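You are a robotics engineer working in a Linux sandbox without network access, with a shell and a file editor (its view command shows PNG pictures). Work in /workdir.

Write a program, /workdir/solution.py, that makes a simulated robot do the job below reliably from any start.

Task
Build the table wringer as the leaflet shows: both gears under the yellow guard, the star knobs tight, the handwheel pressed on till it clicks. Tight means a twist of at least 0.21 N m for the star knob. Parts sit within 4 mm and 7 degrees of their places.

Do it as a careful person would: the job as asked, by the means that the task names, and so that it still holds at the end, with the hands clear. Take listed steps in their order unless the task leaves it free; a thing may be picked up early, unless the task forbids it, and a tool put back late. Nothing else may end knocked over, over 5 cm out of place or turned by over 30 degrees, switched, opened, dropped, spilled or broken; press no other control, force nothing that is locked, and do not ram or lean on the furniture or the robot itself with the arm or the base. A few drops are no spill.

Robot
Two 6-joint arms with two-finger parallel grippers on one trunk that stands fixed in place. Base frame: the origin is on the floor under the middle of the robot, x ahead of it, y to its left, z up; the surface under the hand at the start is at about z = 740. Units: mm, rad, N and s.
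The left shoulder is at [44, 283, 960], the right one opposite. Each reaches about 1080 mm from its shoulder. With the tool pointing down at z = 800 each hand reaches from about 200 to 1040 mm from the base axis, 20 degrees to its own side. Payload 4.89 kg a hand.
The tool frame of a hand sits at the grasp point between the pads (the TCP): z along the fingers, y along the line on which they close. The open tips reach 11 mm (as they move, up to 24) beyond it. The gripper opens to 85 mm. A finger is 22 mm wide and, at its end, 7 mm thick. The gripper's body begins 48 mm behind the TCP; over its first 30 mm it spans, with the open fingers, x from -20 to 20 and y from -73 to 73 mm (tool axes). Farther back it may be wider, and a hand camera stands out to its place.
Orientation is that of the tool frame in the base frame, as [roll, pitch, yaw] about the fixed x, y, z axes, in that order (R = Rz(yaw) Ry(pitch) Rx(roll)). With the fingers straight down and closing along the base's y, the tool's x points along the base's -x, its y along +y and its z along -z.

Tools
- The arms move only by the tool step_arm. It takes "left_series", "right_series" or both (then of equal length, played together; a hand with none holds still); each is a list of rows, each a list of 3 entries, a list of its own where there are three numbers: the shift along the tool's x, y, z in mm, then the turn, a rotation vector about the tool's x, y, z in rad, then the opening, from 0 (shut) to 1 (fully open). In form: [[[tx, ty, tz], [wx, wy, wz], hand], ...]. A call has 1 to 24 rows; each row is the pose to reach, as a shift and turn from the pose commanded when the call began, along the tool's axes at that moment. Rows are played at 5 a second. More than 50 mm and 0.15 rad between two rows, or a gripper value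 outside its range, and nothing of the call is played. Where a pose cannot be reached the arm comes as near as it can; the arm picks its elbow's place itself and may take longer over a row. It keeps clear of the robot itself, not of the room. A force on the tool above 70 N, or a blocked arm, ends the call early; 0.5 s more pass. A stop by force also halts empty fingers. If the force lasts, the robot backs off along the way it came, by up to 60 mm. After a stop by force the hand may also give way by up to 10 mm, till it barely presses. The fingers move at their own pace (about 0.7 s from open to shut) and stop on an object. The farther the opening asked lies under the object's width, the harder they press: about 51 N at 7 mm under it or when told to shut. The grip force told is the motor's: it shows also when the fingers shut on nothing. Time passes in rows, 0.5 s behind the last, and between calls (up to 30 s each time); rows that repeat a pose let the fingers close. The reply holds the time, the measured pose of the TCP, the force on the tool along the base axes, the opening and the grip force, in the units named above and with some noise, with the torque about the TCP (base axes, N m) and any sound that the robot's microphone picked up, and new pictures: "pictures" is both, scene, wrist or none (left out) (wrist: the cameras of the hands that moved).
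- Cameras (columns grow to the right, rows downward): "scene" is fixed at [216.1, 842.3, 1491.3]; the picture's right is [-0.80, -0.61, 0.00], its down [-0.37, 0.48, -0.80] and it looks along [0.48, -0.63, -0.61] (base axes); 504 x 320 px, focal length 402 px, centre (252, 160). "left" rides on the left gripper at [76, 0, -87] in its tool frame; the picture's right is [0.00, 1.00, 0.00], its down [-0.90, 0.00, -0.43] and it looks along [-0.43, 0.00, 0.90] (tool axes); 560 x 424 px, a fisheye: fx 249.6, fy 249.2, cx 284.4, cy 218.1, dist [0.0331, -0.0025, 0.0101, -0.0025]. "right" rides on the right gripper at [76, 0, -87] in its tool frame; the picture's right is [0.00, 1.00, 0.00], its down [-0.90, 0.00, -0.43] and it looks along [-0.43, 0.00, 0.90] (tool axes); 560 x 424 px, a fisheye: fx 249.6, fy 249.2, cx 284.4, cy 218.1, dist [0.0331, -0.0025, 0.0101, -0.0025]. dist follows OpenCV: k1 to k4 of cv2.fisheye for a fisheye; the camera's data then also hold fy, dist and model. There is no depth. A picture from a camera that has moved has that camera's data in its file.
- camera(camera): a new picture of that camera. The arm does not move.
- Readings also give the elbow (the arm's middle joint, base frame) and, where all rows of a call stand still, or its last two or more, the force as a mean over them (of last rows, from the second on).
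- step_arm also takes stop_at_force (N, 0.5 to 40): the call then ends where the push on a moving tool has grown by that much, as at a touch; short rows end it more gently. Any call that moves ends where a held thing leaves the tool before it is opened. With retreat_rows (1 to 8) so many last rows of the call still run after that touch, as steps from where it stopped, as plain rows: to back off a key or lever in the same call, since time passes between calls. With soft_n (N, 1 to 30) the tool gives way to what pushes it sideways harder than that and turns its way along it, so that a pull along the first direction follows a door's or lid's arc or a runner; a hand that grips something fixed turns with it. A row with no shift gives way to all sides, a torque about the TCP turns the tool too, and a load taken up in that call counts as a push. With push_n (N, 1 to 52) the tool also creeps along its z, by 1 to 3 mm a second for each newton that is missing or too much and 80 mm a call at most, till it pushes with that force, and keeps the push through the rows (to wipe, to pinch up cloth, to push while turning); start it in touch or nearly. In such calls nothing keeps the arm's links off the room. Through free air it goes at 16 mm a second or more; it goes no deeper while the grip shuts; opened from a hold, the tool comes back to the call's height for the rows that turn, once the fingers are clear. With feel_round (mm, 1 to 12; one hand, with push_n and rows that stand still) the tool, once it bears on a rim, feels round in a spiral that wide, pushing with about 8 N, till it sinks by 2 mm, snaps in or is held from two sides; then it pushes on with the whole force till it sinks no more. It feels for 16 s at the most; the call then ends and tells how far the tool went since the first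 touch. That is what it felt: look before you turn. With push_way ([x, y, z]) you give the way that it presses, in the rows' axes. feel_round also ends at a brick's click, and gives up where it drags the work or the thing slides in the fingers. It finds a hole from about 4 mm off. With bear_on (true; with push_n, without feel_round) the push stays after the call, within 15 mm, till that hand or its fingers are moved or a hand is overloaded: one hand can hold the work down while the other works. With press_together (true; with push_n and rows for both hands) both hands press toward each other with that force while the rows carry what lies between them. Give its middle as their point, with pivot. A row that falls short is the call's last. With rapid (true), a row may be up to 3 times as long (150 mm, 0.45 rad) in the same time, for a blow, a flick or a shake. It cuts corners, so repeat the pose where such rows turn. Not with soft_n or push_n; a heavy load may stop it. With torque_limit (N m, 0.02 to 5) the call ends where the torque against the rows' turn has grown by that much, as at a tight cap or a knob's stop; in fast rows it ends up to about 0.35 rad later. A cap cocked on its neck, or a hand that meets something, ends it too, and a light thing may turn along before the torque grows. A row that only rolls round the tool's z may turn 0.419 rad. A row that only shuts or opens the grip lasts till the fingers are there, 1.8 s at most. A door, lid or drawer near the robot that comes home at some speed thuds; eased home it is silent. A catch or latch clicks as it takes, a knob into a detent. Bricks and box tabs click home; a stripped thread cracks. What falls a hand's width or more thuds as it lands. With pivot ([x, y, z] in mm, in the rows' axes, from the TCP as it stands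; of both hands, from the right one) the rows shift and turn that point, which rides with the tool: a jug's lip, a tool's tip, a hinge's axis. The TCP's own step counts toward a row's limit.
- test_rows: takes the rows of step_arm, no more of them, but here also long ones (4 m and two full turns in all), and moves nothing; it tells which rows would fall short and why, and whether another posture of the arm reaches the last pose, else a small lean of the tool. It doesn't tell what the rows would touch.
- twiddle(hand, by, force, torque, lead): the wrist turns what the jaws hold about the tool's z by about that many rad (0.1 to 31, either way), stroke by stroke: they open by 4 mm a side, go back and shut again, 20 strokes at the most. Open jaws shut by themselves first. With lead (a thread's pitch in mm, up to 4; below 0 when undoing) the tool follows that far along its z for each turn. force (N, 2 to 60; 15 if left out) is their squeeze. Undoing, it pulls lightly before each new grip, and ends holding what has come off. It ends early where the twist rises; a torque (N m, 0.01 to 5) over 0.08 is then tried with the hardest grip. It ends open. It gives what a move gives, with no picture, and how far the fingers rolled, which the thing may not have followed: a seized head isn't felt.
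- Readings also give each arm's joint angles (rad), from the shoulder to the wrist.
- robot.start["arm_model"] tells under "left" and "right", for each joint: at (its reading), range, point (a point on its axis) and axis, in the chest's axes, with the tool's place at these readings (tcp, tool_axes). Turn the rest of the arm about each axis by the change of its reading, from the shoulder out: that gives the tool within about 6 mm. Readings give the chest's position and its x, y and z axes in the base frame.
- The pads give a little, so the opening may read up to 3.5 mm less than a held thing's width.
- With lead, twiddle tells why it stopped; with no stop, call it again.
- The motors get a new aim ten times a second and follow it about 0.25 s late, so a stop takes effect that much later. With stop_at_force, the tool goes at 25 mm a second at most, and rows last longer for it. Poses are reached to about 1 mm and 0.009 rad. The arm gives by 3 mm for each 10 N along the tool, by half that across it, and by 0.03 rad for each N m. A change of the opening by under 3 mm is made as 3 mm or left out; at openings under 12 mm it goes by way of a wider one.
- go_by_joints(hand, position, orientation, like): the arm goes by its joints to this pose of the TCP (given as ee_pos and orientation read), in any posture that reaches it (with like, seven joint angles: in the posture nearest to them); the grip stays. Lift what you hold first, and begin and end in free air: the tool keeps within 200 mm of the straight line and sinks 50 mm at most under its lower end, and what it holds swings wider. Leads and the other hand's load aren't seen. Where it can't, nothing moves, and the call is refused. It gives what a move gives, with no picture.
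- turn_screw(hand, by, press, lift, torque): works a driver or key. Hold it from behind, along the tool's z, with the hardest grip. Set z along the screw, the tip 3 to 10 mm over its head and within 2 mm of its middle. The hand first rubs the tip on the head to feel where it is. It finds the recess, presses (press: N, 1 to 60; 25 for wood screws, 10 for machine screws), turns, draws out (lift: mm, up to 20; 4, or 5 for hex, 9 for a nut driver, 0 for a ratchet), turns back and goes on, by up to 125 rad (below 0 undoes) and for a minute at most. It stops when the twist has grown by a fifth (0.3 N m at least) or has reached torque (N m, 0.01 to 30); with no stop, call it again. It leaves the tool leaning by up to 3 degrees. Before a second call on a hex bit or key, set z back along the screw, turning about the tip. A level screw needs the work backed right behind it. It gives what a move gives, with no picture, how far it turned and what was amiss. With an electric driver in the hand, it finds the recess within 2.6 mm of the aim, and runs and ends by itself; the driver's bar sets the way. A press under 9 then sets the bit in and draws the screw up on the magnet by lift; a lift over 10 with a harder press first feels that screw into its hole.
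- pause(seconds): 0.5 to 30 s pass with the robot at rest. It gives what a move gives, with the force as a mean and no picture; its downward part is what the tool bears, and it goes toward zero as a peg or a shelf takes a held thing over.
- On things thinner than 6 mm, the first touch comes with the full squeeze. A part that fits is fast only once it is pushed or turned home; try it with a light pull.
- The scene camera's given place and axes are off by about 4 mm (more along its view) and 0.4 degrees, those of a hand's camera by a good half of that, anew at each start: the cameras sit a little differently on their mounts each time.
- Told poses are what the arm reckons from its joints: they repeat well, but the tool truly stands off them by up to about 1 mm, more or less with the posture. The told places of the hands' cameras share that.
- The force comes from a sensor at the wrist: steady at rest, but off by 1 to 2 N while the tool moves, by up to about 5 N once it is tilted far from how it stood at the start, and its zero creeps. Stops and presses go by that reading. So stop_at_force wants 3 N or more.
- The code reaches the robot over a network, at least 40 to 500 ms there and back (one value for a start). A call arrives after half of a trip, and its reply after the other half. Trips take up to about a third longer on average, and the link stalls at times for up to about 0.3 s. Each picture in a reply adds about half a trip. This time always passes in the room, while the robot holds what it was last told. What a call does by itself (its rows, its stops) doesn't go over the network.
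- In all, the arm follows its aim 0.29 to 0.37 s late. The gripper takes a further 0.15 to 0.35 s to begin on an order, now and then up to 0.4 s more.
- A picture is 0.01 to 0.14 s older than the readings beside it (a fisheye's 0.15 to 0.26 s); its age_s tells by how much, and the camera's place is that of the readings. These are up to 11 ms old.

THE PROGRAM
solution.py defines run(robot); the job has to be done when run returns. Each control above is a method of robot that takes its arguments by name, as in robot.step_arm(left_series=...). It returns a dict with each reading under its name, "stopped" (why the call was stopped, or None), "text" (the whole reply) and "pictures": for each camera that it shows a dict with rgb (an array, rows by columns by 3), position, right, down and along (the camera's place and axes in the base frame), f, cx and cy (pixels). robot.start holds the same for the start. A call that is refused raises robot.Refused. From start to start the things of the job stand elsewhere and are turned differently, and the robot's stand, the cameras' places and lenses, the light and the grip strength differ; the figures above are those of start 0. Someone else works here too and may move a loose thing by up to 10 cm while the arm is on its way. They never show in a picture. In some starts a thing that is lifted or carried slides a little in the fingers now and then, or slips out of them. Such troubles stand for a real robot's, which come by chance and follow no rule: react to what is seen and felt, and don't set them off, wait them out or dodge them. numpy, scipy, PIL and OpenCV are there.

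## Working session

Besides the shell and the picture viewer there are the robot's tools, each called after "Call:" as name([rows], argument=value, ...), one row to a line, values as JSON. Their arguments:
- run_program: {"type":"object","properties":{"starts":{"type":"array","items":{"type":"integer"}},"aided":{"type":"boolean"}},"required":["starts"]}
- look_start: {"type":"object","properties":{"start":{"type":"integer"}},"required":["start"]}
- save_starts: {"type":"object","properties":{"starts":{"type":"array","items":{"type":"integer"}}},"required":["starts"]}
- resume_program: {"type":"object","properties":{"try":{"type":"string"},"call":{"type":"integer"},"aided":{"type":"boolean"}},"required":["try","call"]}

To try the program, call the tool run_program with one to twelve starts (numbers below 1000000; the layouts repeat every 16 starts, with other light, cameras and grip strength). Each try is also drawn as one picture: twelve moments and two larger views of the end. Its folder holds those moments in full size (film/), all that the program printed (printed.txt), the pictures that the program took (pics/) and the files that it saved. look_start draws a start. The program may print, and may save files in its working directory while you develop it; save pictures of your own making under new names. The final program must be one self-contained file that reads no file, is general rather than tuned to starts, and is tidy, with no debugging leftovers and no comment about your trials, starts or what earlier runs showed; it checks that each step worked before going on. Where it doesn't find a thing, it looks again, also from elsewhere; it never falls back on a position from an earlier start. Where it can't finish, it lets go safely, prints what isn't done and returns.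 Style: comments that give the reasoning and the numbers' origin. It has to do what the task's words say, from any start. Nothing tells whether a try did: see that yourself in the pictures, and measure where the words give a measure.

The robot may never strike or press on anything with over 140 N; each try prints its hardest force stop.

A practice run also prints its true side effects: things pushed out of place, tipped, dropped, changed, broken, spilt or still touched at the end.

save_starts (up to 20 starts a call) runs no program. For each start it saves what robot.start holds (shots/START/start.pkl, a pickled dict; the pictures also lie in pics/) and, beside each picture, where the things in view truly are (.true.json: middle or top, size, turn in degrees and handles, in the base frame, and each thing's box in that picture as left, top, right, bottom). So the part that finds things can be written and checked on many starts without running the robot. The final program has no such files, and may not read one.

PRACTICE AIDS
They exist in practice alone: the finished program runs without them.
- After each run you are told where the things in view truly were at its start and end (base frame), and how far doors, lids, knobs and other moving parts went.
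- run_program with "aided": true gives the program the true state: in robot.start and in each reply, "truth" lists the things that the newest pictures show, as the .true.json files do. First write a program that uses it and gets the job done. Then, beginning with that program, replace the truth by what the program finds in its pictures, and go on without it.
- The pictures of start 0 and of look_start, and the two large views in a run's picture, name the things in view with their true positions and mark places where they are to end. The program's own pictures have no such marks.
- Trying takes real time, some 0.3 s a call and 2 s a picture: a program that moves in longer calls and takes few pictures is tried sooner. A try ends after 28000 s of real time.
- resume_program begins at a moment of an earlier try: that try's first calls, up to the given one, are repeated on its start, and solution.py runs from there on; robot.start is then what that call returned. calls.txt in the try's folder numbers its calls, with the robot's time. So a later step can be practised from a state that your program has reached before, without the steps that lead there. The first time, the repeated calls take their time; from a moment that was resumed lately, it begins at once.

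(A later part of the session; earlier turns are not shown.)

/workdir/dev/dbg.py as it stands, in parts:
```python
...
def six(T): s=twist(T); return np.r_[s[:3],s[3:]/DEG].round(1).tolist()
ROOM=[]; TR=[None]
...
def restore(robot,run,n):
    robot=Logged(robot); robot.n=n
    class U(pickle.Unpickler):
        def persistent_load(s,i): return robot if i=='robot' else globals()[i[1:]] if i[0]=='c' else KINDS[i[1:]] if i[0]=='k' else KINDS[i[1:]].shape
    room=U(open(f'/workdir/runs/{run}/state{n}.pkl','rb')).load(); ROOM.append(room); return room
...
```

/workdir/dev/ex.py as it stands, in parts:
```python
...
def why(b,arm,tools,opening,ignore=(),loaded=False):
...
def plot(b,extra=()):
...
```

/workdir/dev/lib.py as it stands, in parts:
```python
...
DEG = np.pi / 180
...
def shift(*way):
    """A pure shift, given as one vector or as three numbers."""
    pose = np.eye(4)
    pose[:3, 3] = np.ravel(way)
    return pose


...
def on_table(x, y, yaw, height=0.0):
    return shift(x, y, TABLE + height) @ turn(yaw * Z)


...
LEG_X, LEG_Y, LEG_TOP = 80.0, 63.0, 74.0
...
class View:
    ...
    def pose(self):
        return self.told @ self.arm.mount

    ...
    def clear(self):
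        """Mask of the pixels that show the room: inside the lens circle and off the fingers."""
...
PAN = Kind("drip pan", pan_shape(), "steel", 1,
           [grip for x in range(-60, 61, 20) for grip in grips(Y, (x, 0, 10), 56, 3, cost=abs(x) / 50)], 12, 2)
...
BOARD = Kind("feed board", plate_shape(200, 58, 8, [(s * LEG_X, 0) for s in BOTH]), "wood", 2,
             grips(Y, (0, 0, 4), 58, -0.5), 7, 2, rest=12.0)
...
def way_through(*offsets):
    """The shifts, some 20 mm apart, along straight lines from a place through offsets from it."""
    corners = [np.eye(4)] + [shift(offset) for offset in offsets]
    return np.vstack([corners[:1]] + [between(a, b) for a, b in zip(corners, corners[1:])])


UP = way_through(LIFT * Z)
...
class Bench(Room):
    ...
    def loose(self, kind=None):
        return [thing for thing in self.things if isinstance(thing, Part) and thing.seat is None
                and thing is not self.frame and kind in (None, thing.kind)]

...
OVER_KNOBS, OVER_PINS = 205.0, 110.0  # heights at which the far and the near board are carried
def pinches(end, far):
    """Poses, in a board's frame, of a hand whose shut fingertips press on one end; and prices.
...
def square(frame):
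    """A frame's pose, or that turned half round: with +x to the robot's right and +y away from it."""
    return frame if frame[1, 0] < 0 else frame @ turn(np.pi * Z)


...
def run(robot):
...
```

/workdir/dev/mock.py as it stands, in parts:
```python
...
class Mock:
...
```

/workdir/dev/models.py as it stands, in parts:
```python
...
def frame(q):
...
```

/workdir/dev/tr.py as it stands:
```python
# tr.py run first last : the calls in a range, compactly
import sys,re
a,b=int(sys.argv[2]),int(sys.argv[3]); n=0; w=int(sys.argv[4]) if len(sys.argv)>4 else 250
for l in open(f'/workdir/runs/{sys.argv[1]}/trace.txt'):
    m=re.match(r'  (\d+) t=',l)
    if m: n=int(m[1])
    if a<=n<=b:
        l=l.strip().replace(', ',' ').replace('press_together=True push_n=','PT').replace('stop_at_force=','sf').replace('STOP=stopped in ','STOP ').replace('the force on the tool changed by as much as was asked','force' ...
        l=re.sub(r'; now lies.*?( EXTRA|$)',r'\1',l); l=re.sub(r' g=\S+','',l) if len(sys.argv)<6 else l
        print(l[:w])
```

```bash
cd /workdir/dev; echo 33; python tr.py 030_start33 165 224 220 | grep -v -e 'take<' -e travel; echo 36;  python tr.py 030_start36 106 133 240; echo 38;  python tr.py 030_start38 244 253 200; python tr.py 030_start38 470 521 200 | grep -v -e views_from -e park
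```

```text
33
FIT take black block [168] 0.73 d=[-1.3 -0.3 0.0 0.0 -0.0 0.3]
171 t=353.1 grip<take r1 p=[870.0 -152.2 774.6] f=[0.1 -0.1 2.3] o=24.4
FIT sight_load black block [174] 0.61 d=[-0.1 0.1 0.5 0.2 0.0 0.0]
175 t=357.9 lower<set_down r2 p=[841.0 -151.8 786.3] f=[0.0 0.0 -0.2] o=24.4
176 t=359.6 lower<set_down r4 sf5 p=[841.2 -152.0 774.7] f=[0.0 -0.2 0.3] o=24.4 STOP row 4 (right hand): force
177 t=361.0 grip<let_go r1 p=[841.1 -151.9 774.7] f=[0.1 -0.1 -0.6] o=35.9
178 t=362.6 let_go<set_down r4 p=[849.0 -160.4 838.6] f=[0.2 -0.5 -0.4] o=35.9
MOVE black block left cost 1.2 from [838.7 -149.6 740.0 0.0 0.0 45.0] to [925.7 187.7 854.2 0.0 0.0 90.8] leans 20 20 skew 0
FIT take black block [181] 0.71 d=[0.0 0.5 0.0 -0.0 0.0 -0.3]
184 t=376.6 grip<take l1 p=[832.6 -143.8 774.6] f=[-0.3 -0.4 0.1] o=24.4
FIT sight_load black block [187] 0.59 d=[0.6 0.2 -0.3 -0.1 -0.1 -0.1]
FIT measure frame [187] 0.77 d=[-0.6 0.0 -0.2 0.0 0.0 0.0]
188 t=383.6 slide_in<enter l1 p=[919.1 187.7 958.8] f=[-0.2 -0.4 -0.1] o=24.4
189 t=384.6 slide_in<enter l1 p=[917.6 187.5 953.0] f=[0.5 -0.7 -0.6] o=24.4
190 t=388.0 slide_in<enter l7 sf10 p=[917.6 187.1 887.0] f=[0.9 0.0 0.2] o=24.4
SLIDE black block True [-0.6 0.3 -1.7 -0.0 0.2 0.2]
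191 t=389.4 grip<let_go l1 p=[917.6 187.1 887.1] f=[-0.2 -0.2 0.0] o=35.9
192 t=390.9 let_go<insert l4 p=[895.5 187.6 947.6] f=[0.0 -0.6 -0.5] o=35.9
FIT check_seat black block [193] 0.79 d=[-0.0 -1.1 1.1 0.0 0.2 0.6]
TRUTH black pressure block [ 0.25 -0.56  1.91] tilt 5
JOB 8 black block call 193 t 390.9 cpu 50
MOVE black block right cost 1.3 from [738.8 -425.1 740.0 0.0 -0.0 90.1] to [928.7 -41.7 853.8 -0.0 -0.0 90.8] leans 20 20 skew 0
FIT take black block [196] 0.76 d=[-0.1 0.2 0.0 -0.0 -0.0 0.3]
199 t=402.4 grip<take r1 p=[731.4 -425.5 775.6] f=[-1.6 -0.4 -0.1] o=24.4
FIT sight_load black block [202] 0.56 d=[-0.5 -0.4 0.3 -0.5 0.1 0.0]
FIT measure frame [202] 0.70 d=[0.9 -0.2 0.0 -0.0 -0.0 -0.0]
203 t=409.0 slide_in<enter r1 p=[921.1 -42.4 959.1] f=[-1.3 -0.2 -0.7] o=24.4
204 t=410.0 slide_in<enter r1 p=[921.2 -42.4 953.6] f=[-1.0 -0.6 0.0] o=24.4
205 t=413.4 slide_in<enter r7 sf10 p=[922.5 -42.4 888.3] f=[2.8 -0.3 0.8] o=24.4
SLIDE black block True [-0.4 -1.6 -1.1 -0.4 0.1 -0.3]
206 t=414.8 grip<let_go r1 p=[921.4 -42.2 887.3] f=[-0.4 -0.8 -0.4] o=35.9
207 t=416.3 let_go<insert r4 p=[899.7 -42.9 948.4] f=[-0.8 -0.8 -0.6] o=35.9
FIT check_seat black block [208] 0.93 d=[-0.1 -1.1 0.8 0.0 0.1 0.1]
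TRUTH black pressure block [-0.57  0.46 -0.32] tilt 1
JOB 9 spring call 208 t 416.3 cpu 50
MOVE spring left cost 1.6 from [884.4 273.5 740.0 -0.0 -0.0 -3.8] to [925.5 187.4 869.0 -0.0 0.0 0.8] leans 10 10 skew 0
FIT take spring [211] 0.88 d=[-0.9 1.3 -0.0 0.0 -0.0 0.0]
214 t=431.2 grip<take l1 p=[880.5 275.7 770.2] f=[0.2 -0.2 0.2] o=17.9
FIT sight_load spring [217] 0.49 d=[-0.1 0.0 -0.1 -0.0 -0.1 0.0]
FIT measure frame [217] 0.69 d=[-0.9 -0.0 -0.2 -0.0 0.0 0.2]
218 t=436.5 slide_in<enter l2 p=[919.8 188.5 958.2] f=[0.4 -0.4 -0.2] o=17.9
219 t=437.5 slide_in<enter l1 p=[918.6 187.8 952.6] f=[0.1 -0.5 0.3] o=17.9
220 t=440.5 slide_in<enter l6 sf10 p=[920.1 187.8 910.0] f=[0.1 -0.5 1.7] o=17.9 STOP row 6 (left hand): force
221 t=445.2 push<slide_in l2 push_n=10 feel_round=4 p=[922.8 187.9 901.3] f=[0.4 -0.2 2.5] o=17.9 STOP row 2 (left hand): it sank and bears again or is held from two sides; is now the measured one EXTRA={'the left tool w
SLIDE spring True [4.2 -0.5 -2.5 -0.4 -1.1 -0.4]
222 t=446.6 grip<let_go l1 p=[923.0 188.0 900.3] f=[-0.1 -0.5 0.3] o=29.9
223 t=448.2 let_go<insert l4 p=[917.3 188.4 966.0] f=[0.0 -0.5 -0.3] o=29.9
FIT check_seat spring [224] 0.68 d=[-0.6 1.3 1.0 -0.1 -0.1 -0.0]
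TRUTH red spring [-0.81 -1.09  1.38] tilt 6
JOB 10 spring call 224 t 448.2 cpu 53
MOVE spring left cost 2.7 from [801.2 284.4 740.0 -0.0 -0.0 28.3] to [929.0 -41.7 868.8 0.0 0.0 46.0] leans 30 30 skew 0
36
106 t=245.6 take<take l2 p=[732.4 40.2 818.6] f=[0.4 -0.1 -5.0] o=35.5
107 t=248.7 travel<bring_over l9 p=[864.7 45.0 953.8] f=[1.3 -0.6 -4.6] o=35.5
FIT sight_load cream roller [108] 0.78 d=[0.8 0.3 -0.1 0.0 -0.1 -0.1]
FIT measure frame [108] 0.76 d=[-0.0 0.2 0.1 -0.0 -0.0 -0.3]
109 t=250.7 slide_in<enter l1 p=[865.5 44.8 953.4] f=[1.4 -0.9 -4.3] o=35.5
110 t=251.8 slide_in<enter l1 p=[865.0 45.4 948.0] f=[0.8 -0.5 -4.4] o=35.5
111 t=255.0 slide_in<enter l14 sf10 p=[866.2 45.2 903.6] f=[0.7 -1.3 -4.2] o=35.5 STOP row 7 (left hand): force
112 t=260.9 push<slide_in l2 push_n=10 feel_round=4 p=[865.8 45.9 882.7] f=[0.6 -0.7 -2.7] o=35.5 STOP row 2 (left hand): it sank and bears again or is held from two sides; is now the measured one EXTRA={'the left tool went since the first 
113 t=262.7 slide_in<enter l7 sf10 p=[866.4 47.1 874.4] f=[-1.4 0.1 -5.8] o=35.5 STOP row 3 (left hand): force
114 t=267.1 push<slide_in l2 push_n=10 feel_round=4 p=[866.1 48.1 863.9] f=[0.0 -1.2 -1.7] o=35.5 STOP row 2 (left hand): it sank and bears again or is held from two sides; is now the measured one EXTRA={'the left tool went since the first 
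115 t=268.6 slide_in<enter l5 sf10 p=[866.1 48.0 863.9] f=[-0.3 -0.2 -2.3] o=35.5 STOP row 2 (left hand): force
116 t=275.6 push<slide_in l2 push_n=10 feel_round=4 p=[865.5 45.9 853.2] f=[0.0 -0.7 -1.3] o=35.5 STOP row 2 (left hand): it sank and bears again or is held from two sides; is now the measured one EXTRA={'the left tool went since the first 
117 t=277.1 slide_in<enter l4 sf10 p=[865.5 45.9 853.2] f=[-1.2 -0.3 -1.2] o=35.5 STOP row 2 (left hand): force
118 t=294.7 push<slide_in l2 push_n=10 feel_round=4 p=[865.9 45.7 853.1] f=[-12.3 5.9 3.8] o=35.5 EXTRA={'the left tool went since the first touch': [0.3 -0.2 -0.1]}
119 t=298.0 slide_in<enter l11 p=[868.0 45.9 950.9] f=[-0.4 0.2 -6.1] o=36.0
SLIDE cream roller False [-3.1 69.4 113.1 3.7 8.4 -6.6]
120 t=299.1 enter<insert l1 p=[868.0 46.1 951.4] f=[-0.3 0.3 -5.6] o=36.0
121 t=300.7 travel<bring_over l2 p=[865.2 44.8 953.4] f=[1.3 -0.8 -5.2] o=36.0
FIT sight_load cream roller [122] 0.51 d=[-1.4 -0.2 0.7 -0.0 2.3 -0.2]
FIT measure frame [122] 0.78 d=[-0.2 0.2 0.2 -0.0 -0.0 0.1]
123 t=302.7 slide_in<enter l2 p=[866.3 46.8 952.9] f=[0.7 -1.0 -4.1] o=36.0
124 t=303.9 slide_in<enter l1 p=[865.9 47.2 945.4] f=[1.3 -1.8 -4.1] o=36.0
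125 t=307.3 slide_in<enter l13 sf10 p=[866.6 46.9 898.8] f=[0.2 -1.3 -5.5] o=36.0 STOP row 6 (left hand): force
126 t=313.3 push<slide_in l2 push_n=10 feel_round=4 p=[866.3 47.1 875.7] f=[0.9 -1.5 -2.4] o=36.0 STOP row 2 (left hand): it sank and bears again or is held from two sides; is now the measured one EXTRA={'the left tool went since the first 
127 t=314.9 slide_in<enter l6 sf10 p=[865.9 47.2 870.9] f=[-0.7 -0.8 -5.1] o=36.0 STOP row 2 (left hand): force
128 t=325.1 push<slide_in l2 push_n=10 feel_round=4 p=[865.6 46.1 825.9] f=[1.6 -0.2 -2.7] o=35.5 STOP row 2 (left hand): it sank and bears again or is held from two sides; is now the measured one EXTRA={'the left tool went since the first 
129 t=326.5 slide_in<enter l2 sf10 p=[866.0 46.5 821.3] f=[1.7 0.4 4.3] o=35.5
130 t=343.7 push<slide_in l2 push_n=10 feel_round=4 p=[864.8 44.5 817.1] f=[14.1 -9.0 -0.4] o=35.5 EXTRA={'the left tool went since the first touch': [-1.2 -2.0 -3.9]}
SLIDE cream roller True [1.8 -0.3 0.1 3.6 2.5 -1.0]
131 t=346.1 grip<let_go l1 p=[864.9 44.5 817.3] f=[1.7 -1.0 0.0] o=48.0
132 t=348.0 let_go<insert l4 p=[842.2 53.4 876.1] f=[1.6 -1.0 -0.1] o=48.0
FIT check_seat cream roller [133] 0.83 d=[1.8 -0.8 0.0 -0.1 0.4 0.0]
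TRUTH cream roller [ 0.52 -0.2  -1.16] tilt 90
JOB 6 blue roller call 133 t 348.0 cpu 39
MOVE blue roller left cost 0.1 from [665.1 30.3 765.5 0.0 0.0 -80.2] to [869.4 45.0 841.2 11.5 -12.2 -92.7] leans 0 15 skew 0
38
245 t=487.6 travel<take l17 p=[871.8 586.7 833.5] f=[0.5 0.4 0.6] o=42.4
FIT take star knob [246] 0.56 d=[0.1 2.4 -0.1 0.0 -0.0 -0.4]
247 t=489.1 take<take l3 p=[870.8 590.1 792.2] f=[0.7 -0.5 0.8] o=42.4
248 t=490.8 take<take l2 sf10 p=[870.7 588.7 767.8] f=[0.4 -0.3 0.8] o=42.4
249 t=492.1 grip<take l1 p=[870.7 588.7 767.9] f=[-0.1 -0.1 0.8] o=31.6
250 t=493.2 take<take l2 p=[870.4 588.6 807.9] f=[0.4 0.2 0.5] o=31.6
251 t=497.9 travel<bring_over l20 p=[886.8 188.1 960.0] f=[0.8 0.4 0.5] o=31.3
FIT sight_load star knob [252] 0.26 d=[0.3 0.0 0.3 0.0 0.1 -0.0]
TROUBLE the star knob does not sit in the hand as it should
253 t=502.8 travel<free_hands l19 p=[869.7 590.3 809.2] f=[0.1 0.1 0.1] o=31.3
JOB 17 handwheel call 470 t 965.7 cpu 68
MOVE handwheel right cost 1.6 from [699.0 -221.4 793.0 0.0 0.0 -76.4] to [863.0 -76.8 805.1 38.9 -39.2 -84.1] leans 0 50 skew 0
471 t=968.5 travel<take r9 p=[699.0 -220.9 906.1] f=[-0.5 0.3 0.1] o=24.8
FIT take handwheel [472] 0.95 d=[-0.4 2.2 0.0 -0.0 0.0 0.3]
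473 t=969.8 take<take r2 p=[701.1 -221.4 867.8] f=[-0.2 0.4 1.8] o=24.8
474 t=971.5 take<take r2 sf10 p=[700.4 -220.1 842.5] f=[0.0 0.7 1.2] o=24.8
475 t=972.8 grip<take r1 p=[700.4 -220.0 842.6] f=[-0.2 0.5 1.4] o=13.5
476 t=974.1 take<take r3 p=[700.9 -220.2 882.3] f=[0.1 0.6 -0.5] o=13.5
477 t=976.8 travel<bring_over r9 p=[823.9 -121.3 837.8] f=[-0.8 2.2 0.8] o=14.0
TROUBLE the handwheel slipped out of the hand
478 t=978.1 grip<let_go r1 p=[823.9 -121.1 836.5] f=[-0.3 2.9 0.1] o=25.7
479 t=979.6 let_go<free_hands r4 p=[773.9 -121.2 878.1] f=[-0.4 2.6 -0.8] o=25.7
FOUND handwheel [850.9 -123.9 793.0 0.0 0.0 -90.9] views 6
MOVE handwheel right cost 2.7 from [850.9 -123.9 793.0 0.0 0.0 -90.9] to [860.1 -78.4 805.1 7.8 -7.9 -90.6] leans 40 50 skew 0
494 t=1010.5 travel<take r8 p=[777.1 -123.5 880.5] f=[-0.9 1.9 0.5] o=24.3
FIT take handwheel [495] 0.74 d=[-0.6 -0.4 -0.0 0.0 0.0 -0.8]
496 t=1011.9 take<take r2 p=[802.9 -122.0 849.4] f=[-1.0 1.8 0.2] o=24.3
497 t=1013.6 take<take r2 sf10 p=[818.1 -122.0 831.5] f=[-0.7 1.7 0.2] o=24.3
498 t=1015.1 grip<take r1 p=[818.0 -122.0 831.5] f=[-0.5 1.6 -0.1] o=14.0
499 t=1016.4 take<take r3 p=[817.9 -122.2 871.2] f=[-0.7 2.0 -1.2] o=14.0
500 t=1017.5 travel<bring_over r2 p=[821.5 -122.9 838.2] f=[-0.7 2.6 -0.5] o=14.0
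FIT sight_load handwheel [501] 0.59 d=[0.4 -0.5 -0.4 -0.4 -0.1 0.1]
FIT measure frame [501] 0.56 d=[-2.0 -0.0 0.3 0.0 -0.0 0.2]
502 t=1018.9 slide_in<enter r2 p=[820.0 -103.4 842.6] f=[-0.6 2.1 -1.6] o=14.0
503 t=1019.8 slide_in<enter r1 p=[819.9 -97.7 842.6] f=[-0.5 1.9 -1.0] o=14.0
504 t=1021.5 slide_in<enter r3 sf10 p=[821.2 -75.4 843.5] f=[-0.5 -2.3 -0.3] o=14.0
SLIDE handwheel True [0.4 0.5 0.4 0.0 -0.3 -0.4]
505 t=1023.3 grip<let_go r1 p=[821.2 -75.3 843.5] f=[0.3 2.3 -0.5] o=26.5
506 t=1024.8 let_go<hang_wheel r4 p=[770.4 -72.8 883.8] f=[0.1 2.3 0.1] o=26.5
FIT check_seat handwheel [507] 0.68 d=[1.9 0.4 0.5 0.0 0.7 -0.3]
TRUTH red handwheel [ 0.59  2.54 -2.36] tilt 93
JOB 18 pressing the handwheel on call 507 t 1024.8 cpu 76
508 t=1032.2 travel<touch r20 p=[841.8 -224.5 860.8] f=[0.6 -1.2 2.2] o=0.0
509 t=1033.9 travel<touch r4 p=[859.6 -150.8 810.0] f=[0.7 -1.4 2.5] o=0.0
510 t=1035.9 touch<press_wheel r2 p=[861.1 -122.3 809.7] f=[0.7 -1.2 2.1] o=0.0
511 t=1037.7 touch<press_wheel r5 sf5 p=[859.9 -108.4 810.3] f=[0.7 -1.1 2.0] o=0.0 STOP row 5 (right hand): force
512 t=1041.8 travel<touch l17 p=[865.8 299.1 774.3] f=[-0.9 -1.5 -0.9] o=0.0
513 t=1042.9 touch<press_wheel l2 p=[866.4 268.9 775.9] f=[-1.1 -2.1 -0.9] o=0.0
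514 t=1044.7 touch<press_wheel l5 sf5 p=[865.9 257.2 776.7] f=[-1.1 -1.4 -1.6] o=0.0 STOP row 5 (left hand): force
515 t=1046.4 push<press_wheel r5 push_n=16 p=[860.6 -107.6 810.7] f=[-1.3 -17.4 1.9] o=0.0
516 t=1048.1 push<press_wheel r5 push_n=23 p=[860.7 -107.5 810.8] f=[-1.5 -22.6 2.1] o=0.0
517 t=1049.8 push<press_wheel r5 push_n=30 p=[860.3 -106.3 810.9] f=[-6.9 -28.6 3.9] o=0.0 EXTRA={'heard': 'snap'}
518 t=1050.9 press_wheel<attempt r2 p=[859.9 -134.2 809.9] f=[0.7 -0.4 2.2] o=0.0
519 t=1052.1 press_wheel<attempt l2 p=[866.4 296.8 776.9] f=[-1.2 -2.1 -1.1] o=0.0
```

```bash
cd /workdir/dev; grep -E '^  47[5-8] ' ../runs/030_start38/trace.txt | cut -c1-200; cat >> ex.py <<'EOF'
def real(run,call):
    n=int(run.split('start')[1])%16; mock.START=n; os.makedirs('/tmp/m',exist_ok=True); os.chdir('/tmp/m'); S.ROOM.clear()
    return restore(Mock(n),run,call)
EOF
cat > t.py <<'EOF'
from ex import *
b=real('030_start33',402); F=b.frame.pose; print(six(F))
seat = square(F) @ shift(0, LEG_Y, LEG_TOP)
for arm in b.arms:
    holds,prices=pinches(arm.sense,True)
    for h,p in zip(holds,prices):
        tools = np.vstack([way_through((OVER_KNOBS-LEG_TOP) * Z), way_through(20 * (arm.sense * seat[:3, 0] + Z))]) @ seat @ h
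        w=why(b,arm,tools,0,b.loose(BOARD))
        if w!='unreachable': print(arm.side,round(p,2),w)
for B in b.loose(BOARD):
  for arm in b.arms:
    for g in BOARD.holds:
        w=why(b,arm,UP@B.pose@g.pose,g.opening,[B])
        if w!='unreachable': print(six(B.pose),arm.side,round(g.cost,1),w)
ims=[plot(b)[50:650,100:1100]]
b=real('030_start40',107); ims.append(plot(b)[50:650,100:1100])
b=real('030_start37',153); b.loose(PAN)[0].pose=on_table(947.5,420.2,175.5*DEG); ims.append(plot(b)[50:650,100:1100])
cv2.imwrite('/workdir/view/a.png',np.vstack(ims))
EOF
python t.py
```

```text
  475 t=972.8 grip<take r1 p=[700.4, -220.0, 842.6] f=[-0.2, 0.5, 1.4] o=13.5 g=40.6
  476 t=974.1 take<take r3 p=[700.9, -220.2, 882.3] f=[0.1, 0.6, -0.5] o=13.5 g=40.4
  477 t=976.8 travel<bring_over r9 p=[823.9, -121.3, 837.8] f=[-0.8, 2.2, 0.8] o=14.0 g=6.7
  478 t=978.1 grip<let_go r1 p=[823.9, -121.1, 836.5] f=[-0.3, 2.9, 0.1] o=25.7 g=0.0
[927.3, 72.4, 740.1, -0.0, 0.0, -88.9]
left 0.52 ([(10.2, 'star knob', [6.0, -25.0, -25.0, 8.0]), (13.7, 'frame', [5.0, -6.0, 18.0, 6.0])], 'elbow 0.37')
left 0.7 ([(7.2, 'star knob', [6.0, -25.0, -25.0, 8.0]), (11.5, 'top bar', [6.0, -48.0, -54.0, 8.0])], 'elbow 0.52')
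left 0.42 ([(5.5, 'star knob', [6.0, -48.0, -54.0, 8.0]), (11.7, 'top bar', [6.0, -55.0, -63.0, 8.0])], 'elbow 0.38')
left 0.59 ([(1.8, 'star knob', [6.0, -40.0, -44.0, 8.0]), (4.6, 'top bar', [6.0, -55.0, -63.0, 8.0])], 'elbow 0.54')
left 0.56 ([(-2.9, 'star knob', [6.0, -55.0, -63.0, 8.0]), (10.7, 'top bar', [6.0, -48.0, -54.0, 8.0])], 'elbow 0.37')
left 0.73 ([(-7.5, 'star knob', [6.0, -55.0, -63.0, 8.0]), (3.2, 'top bar', [6.0, -55.0, -63.0, 8.0])], 'elbow 0.55')
left 0.68 ([(-1.4, 'star knob', [6.0, -55.0, -63.0, 8.0]), (10.3, 'top bar', [6.0, -48.0, -54.0, 8.0])], 'elbow 0.33')
left 0.86 ([(-7.1, 'star knob', [6.0, -48.0, -54.0, 8.0]), (3.0, 'top bar', [6.0, -48.0, -54.0, 8.0])], 'elbow 0.54')
[1024.0, -293.4, 752.0, 0.0, -0.0, 145.0] right 0.2 ([(11.0, 'stand', [5.0, -41.0, 10.0, 6.0]), (15.8, 'feed board', [5.0, -41.0, 10.0, 6.0])], 'elbow 0.35')
[1024.0, -293.4, 752.0, 0.0, -0.0, 145.0] right 0.2 ([(11.0, 'stand', [-5.0, 41.0, 10.0, 6.0]), (15.8, 'feed board', [-5.0, 41.0, 10.0, 6.0])], 'elbow 0.35')
[1024.0, -293.4, 752.0, 0.0, -0.0, 145.0] right 0.4 ([(11.3, 'stand', [5.0, -41.0, 10.0, 6.0]), (15.8, 'feed board', [5.0, -41.0, 10.0, 6.0])], 'elbow 0.61')
[1024.0, -293.4, 752.0, 0.0, -0.0, 145.0] right 0.4 ([(11.3, 'stand', [-5.0, 41.0, 10.0, 6.0]), (15.8, 'feed board', [-5.0, 41.0, 10.0, 6.0])], 'elbow 0.61')
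[1024.0, -293.4, 752.0, 0.0, -0.0, 145.0] right 0.8 ([(11.3, 'stand', [5.0, -41.0, 10.0, 6.0]), (15.8, 'feed board', [5.0, -41.0, 10.0, 6.0])], 'elbow 0.74')
[1024.0, -293.4, 752.0, 0.0, -0.0, 145.0] right 0.8 ([(11.3, 'stand', [-5.0, 41.0, 10.0, 6.0]), (15.8, 'feed board', [-5.0, 41.0, 10.0, 6.0])], 'elbow 0.74')
[1024.0, -293.4, 752.0, 0.0, -0.0, 145.0] right 1.2 ([(-19.8, 'handwheel', 'link12'), (10.9, 'stand', [5.0, -41.0, 10.0, 6.0])], 'elbow 0.80')
[1024.0, -293.4, 752.0, 0.0, -0.0, 145.0] right 1.2 ([(-19.8, 'handwheel', 'link12'), (10.9, 'stand', [-5.0, 41.0, 10.0, 6.0])], 'elbow 0.80')
[1024.0, -293.4, 752.0, 0.0, -0.0, 145.0] right 1.8 ([(-46.0, 'handwheel', 'link12'), (-6.0, 'table', [80.0, -6.0, -101.0, 20.0])], 'elbow 0.78')
[1024.0, -293.4, 752.0, 0.0, -0.0, 145.0] right 1.8 ([(-46.0, 'handwheel', 'link12'), (4.0, 'stand', 'link12')], 'elbow 0.78')
[974.1, -366.7, 752.0, -0.0, -0.0, 145.2] right 0.0 ([(9.4, 'stand', [5.0, 41.0, 10.0, 6.0]), (15.6, 'feed board', [-5.0, 41.0, 10.0, 6.0])], 'elbow 0.23')
[974.1, -366.7, 752.0, -0.0, -0.0, 145.2] right 0.0 ([(9.4, 'stand', [-5.0, -41.0, 10.0, 6.0]), (15.6, 'feed board', [5.0, -41.0, 10.0, 6.0])], 'elbow 0.23')
[974.1, -366.7, 752.0, -0.0, -0.0, 145.2] right 0.0 ([(10.4, 'stand', [5.0, 41.0, 10.0, 6.0]), (15.7, 'feed board', [5.0, 41.0, 10.0, 6.0])], 'elbow 0.64')
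[974.1, -366.7, 752.0, -0.0, -0.0, 145.2] right 0.0 ([(10.4, 'stand', [-5.0, -41.0, 10.0, 6.0]), (15.7, 'feed board', [-5.0, -41.0, 10.0, 6.0])], 'elbow 0.64')
[974.1, -366.7, 752.0, -0.0, -0.0, 145.2] right 0.2 ([(11.0, 'stand', [5.0, 41.0, 10.0, 6.0]), (15.8, 'feed board', [5.0, 41.0, 10.0, 6.0])], 'elbow 0.86')
[974.1, -366.7, 752.0, -0.0, -0.0, 145.2] right 0.2 ([(11.0, 'stand', [-5.0, -41.0, 10.0, 6.0]), (15.8, 'feed board', [-5.0, -41.0, 10.0, 6.0])], 'elbow 0.86')
[974.1, -366.7, 752.0, -0.0, -0.0, 145.2] right 0.4 ([(11.3, 'stand', [5.0, 41.0, 10.0, 6.0]), (15.2, 'handwheel', [80.0, 6.0, -101.0, 20.0])], 'elbow 1.01')
[974.1, -366.7, 752.0, -0.0, -0.0, 145.2] right 0.4 ([(11.3, 'stand', [-5.0, -41.0, 10.0, 6.0]), (15.8, 'feed board', [-5.0, -41.0, 10.0, 6.0])], 'elbow 1.01')
[974.1, -366.7, 752.0, -0.0, -0.0, 145.2] right 0.8 ([(-4.3, 'handwheel', [80.0, 6.0, -101.0, 20.0]), (11.3, 'stand', [5.0, 41.0, 10.0, 6.0])], 'elbow 1.10')
[974.1, -366.7, 752.0, -0.0, -0.0, 145.2] right 0.8 ([(11.3, 'stand', [-5.0, -41.0, 10.0, 6.0]), (11.9, 'handwheel', 'link15')], 'elbow 1.10')
[974.1, -366.7, 752.0, -0.0, -0.0, 145.2] right 1.2 ([(-17.1, 'handwheel', 'link14'), (-1.2, 'stand', [80.0, 6.0, -101.0, 20.0])], 'elbow 1.14')
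[974.1, -366.7, 752.0, -0.0, -0.0, 145.2] right 1.2 ([(-17.1, 'handwheel', 'link14'), (10.9, 'stand', [-5.0, -41.0, 10.0, 6.0])], 'elbow 1.14')
[974.1, -366.7, 752.0, -0.0, -0.0, 145.2] right 1.8 ([(-21.2, 'handwheel', 'link16'), (-9.2, 'stand', [80.0, 6.0, -101.0, 20.0])], 'elbow 1.13')
[974.1, -366.7, 752.0, -0.0, -0.0, 145.2] right 1.8 ([(-21.2, 'handwheel', 'link16'), (-2.2, 'stand', 'link15')], 'elbow 1.13')
```

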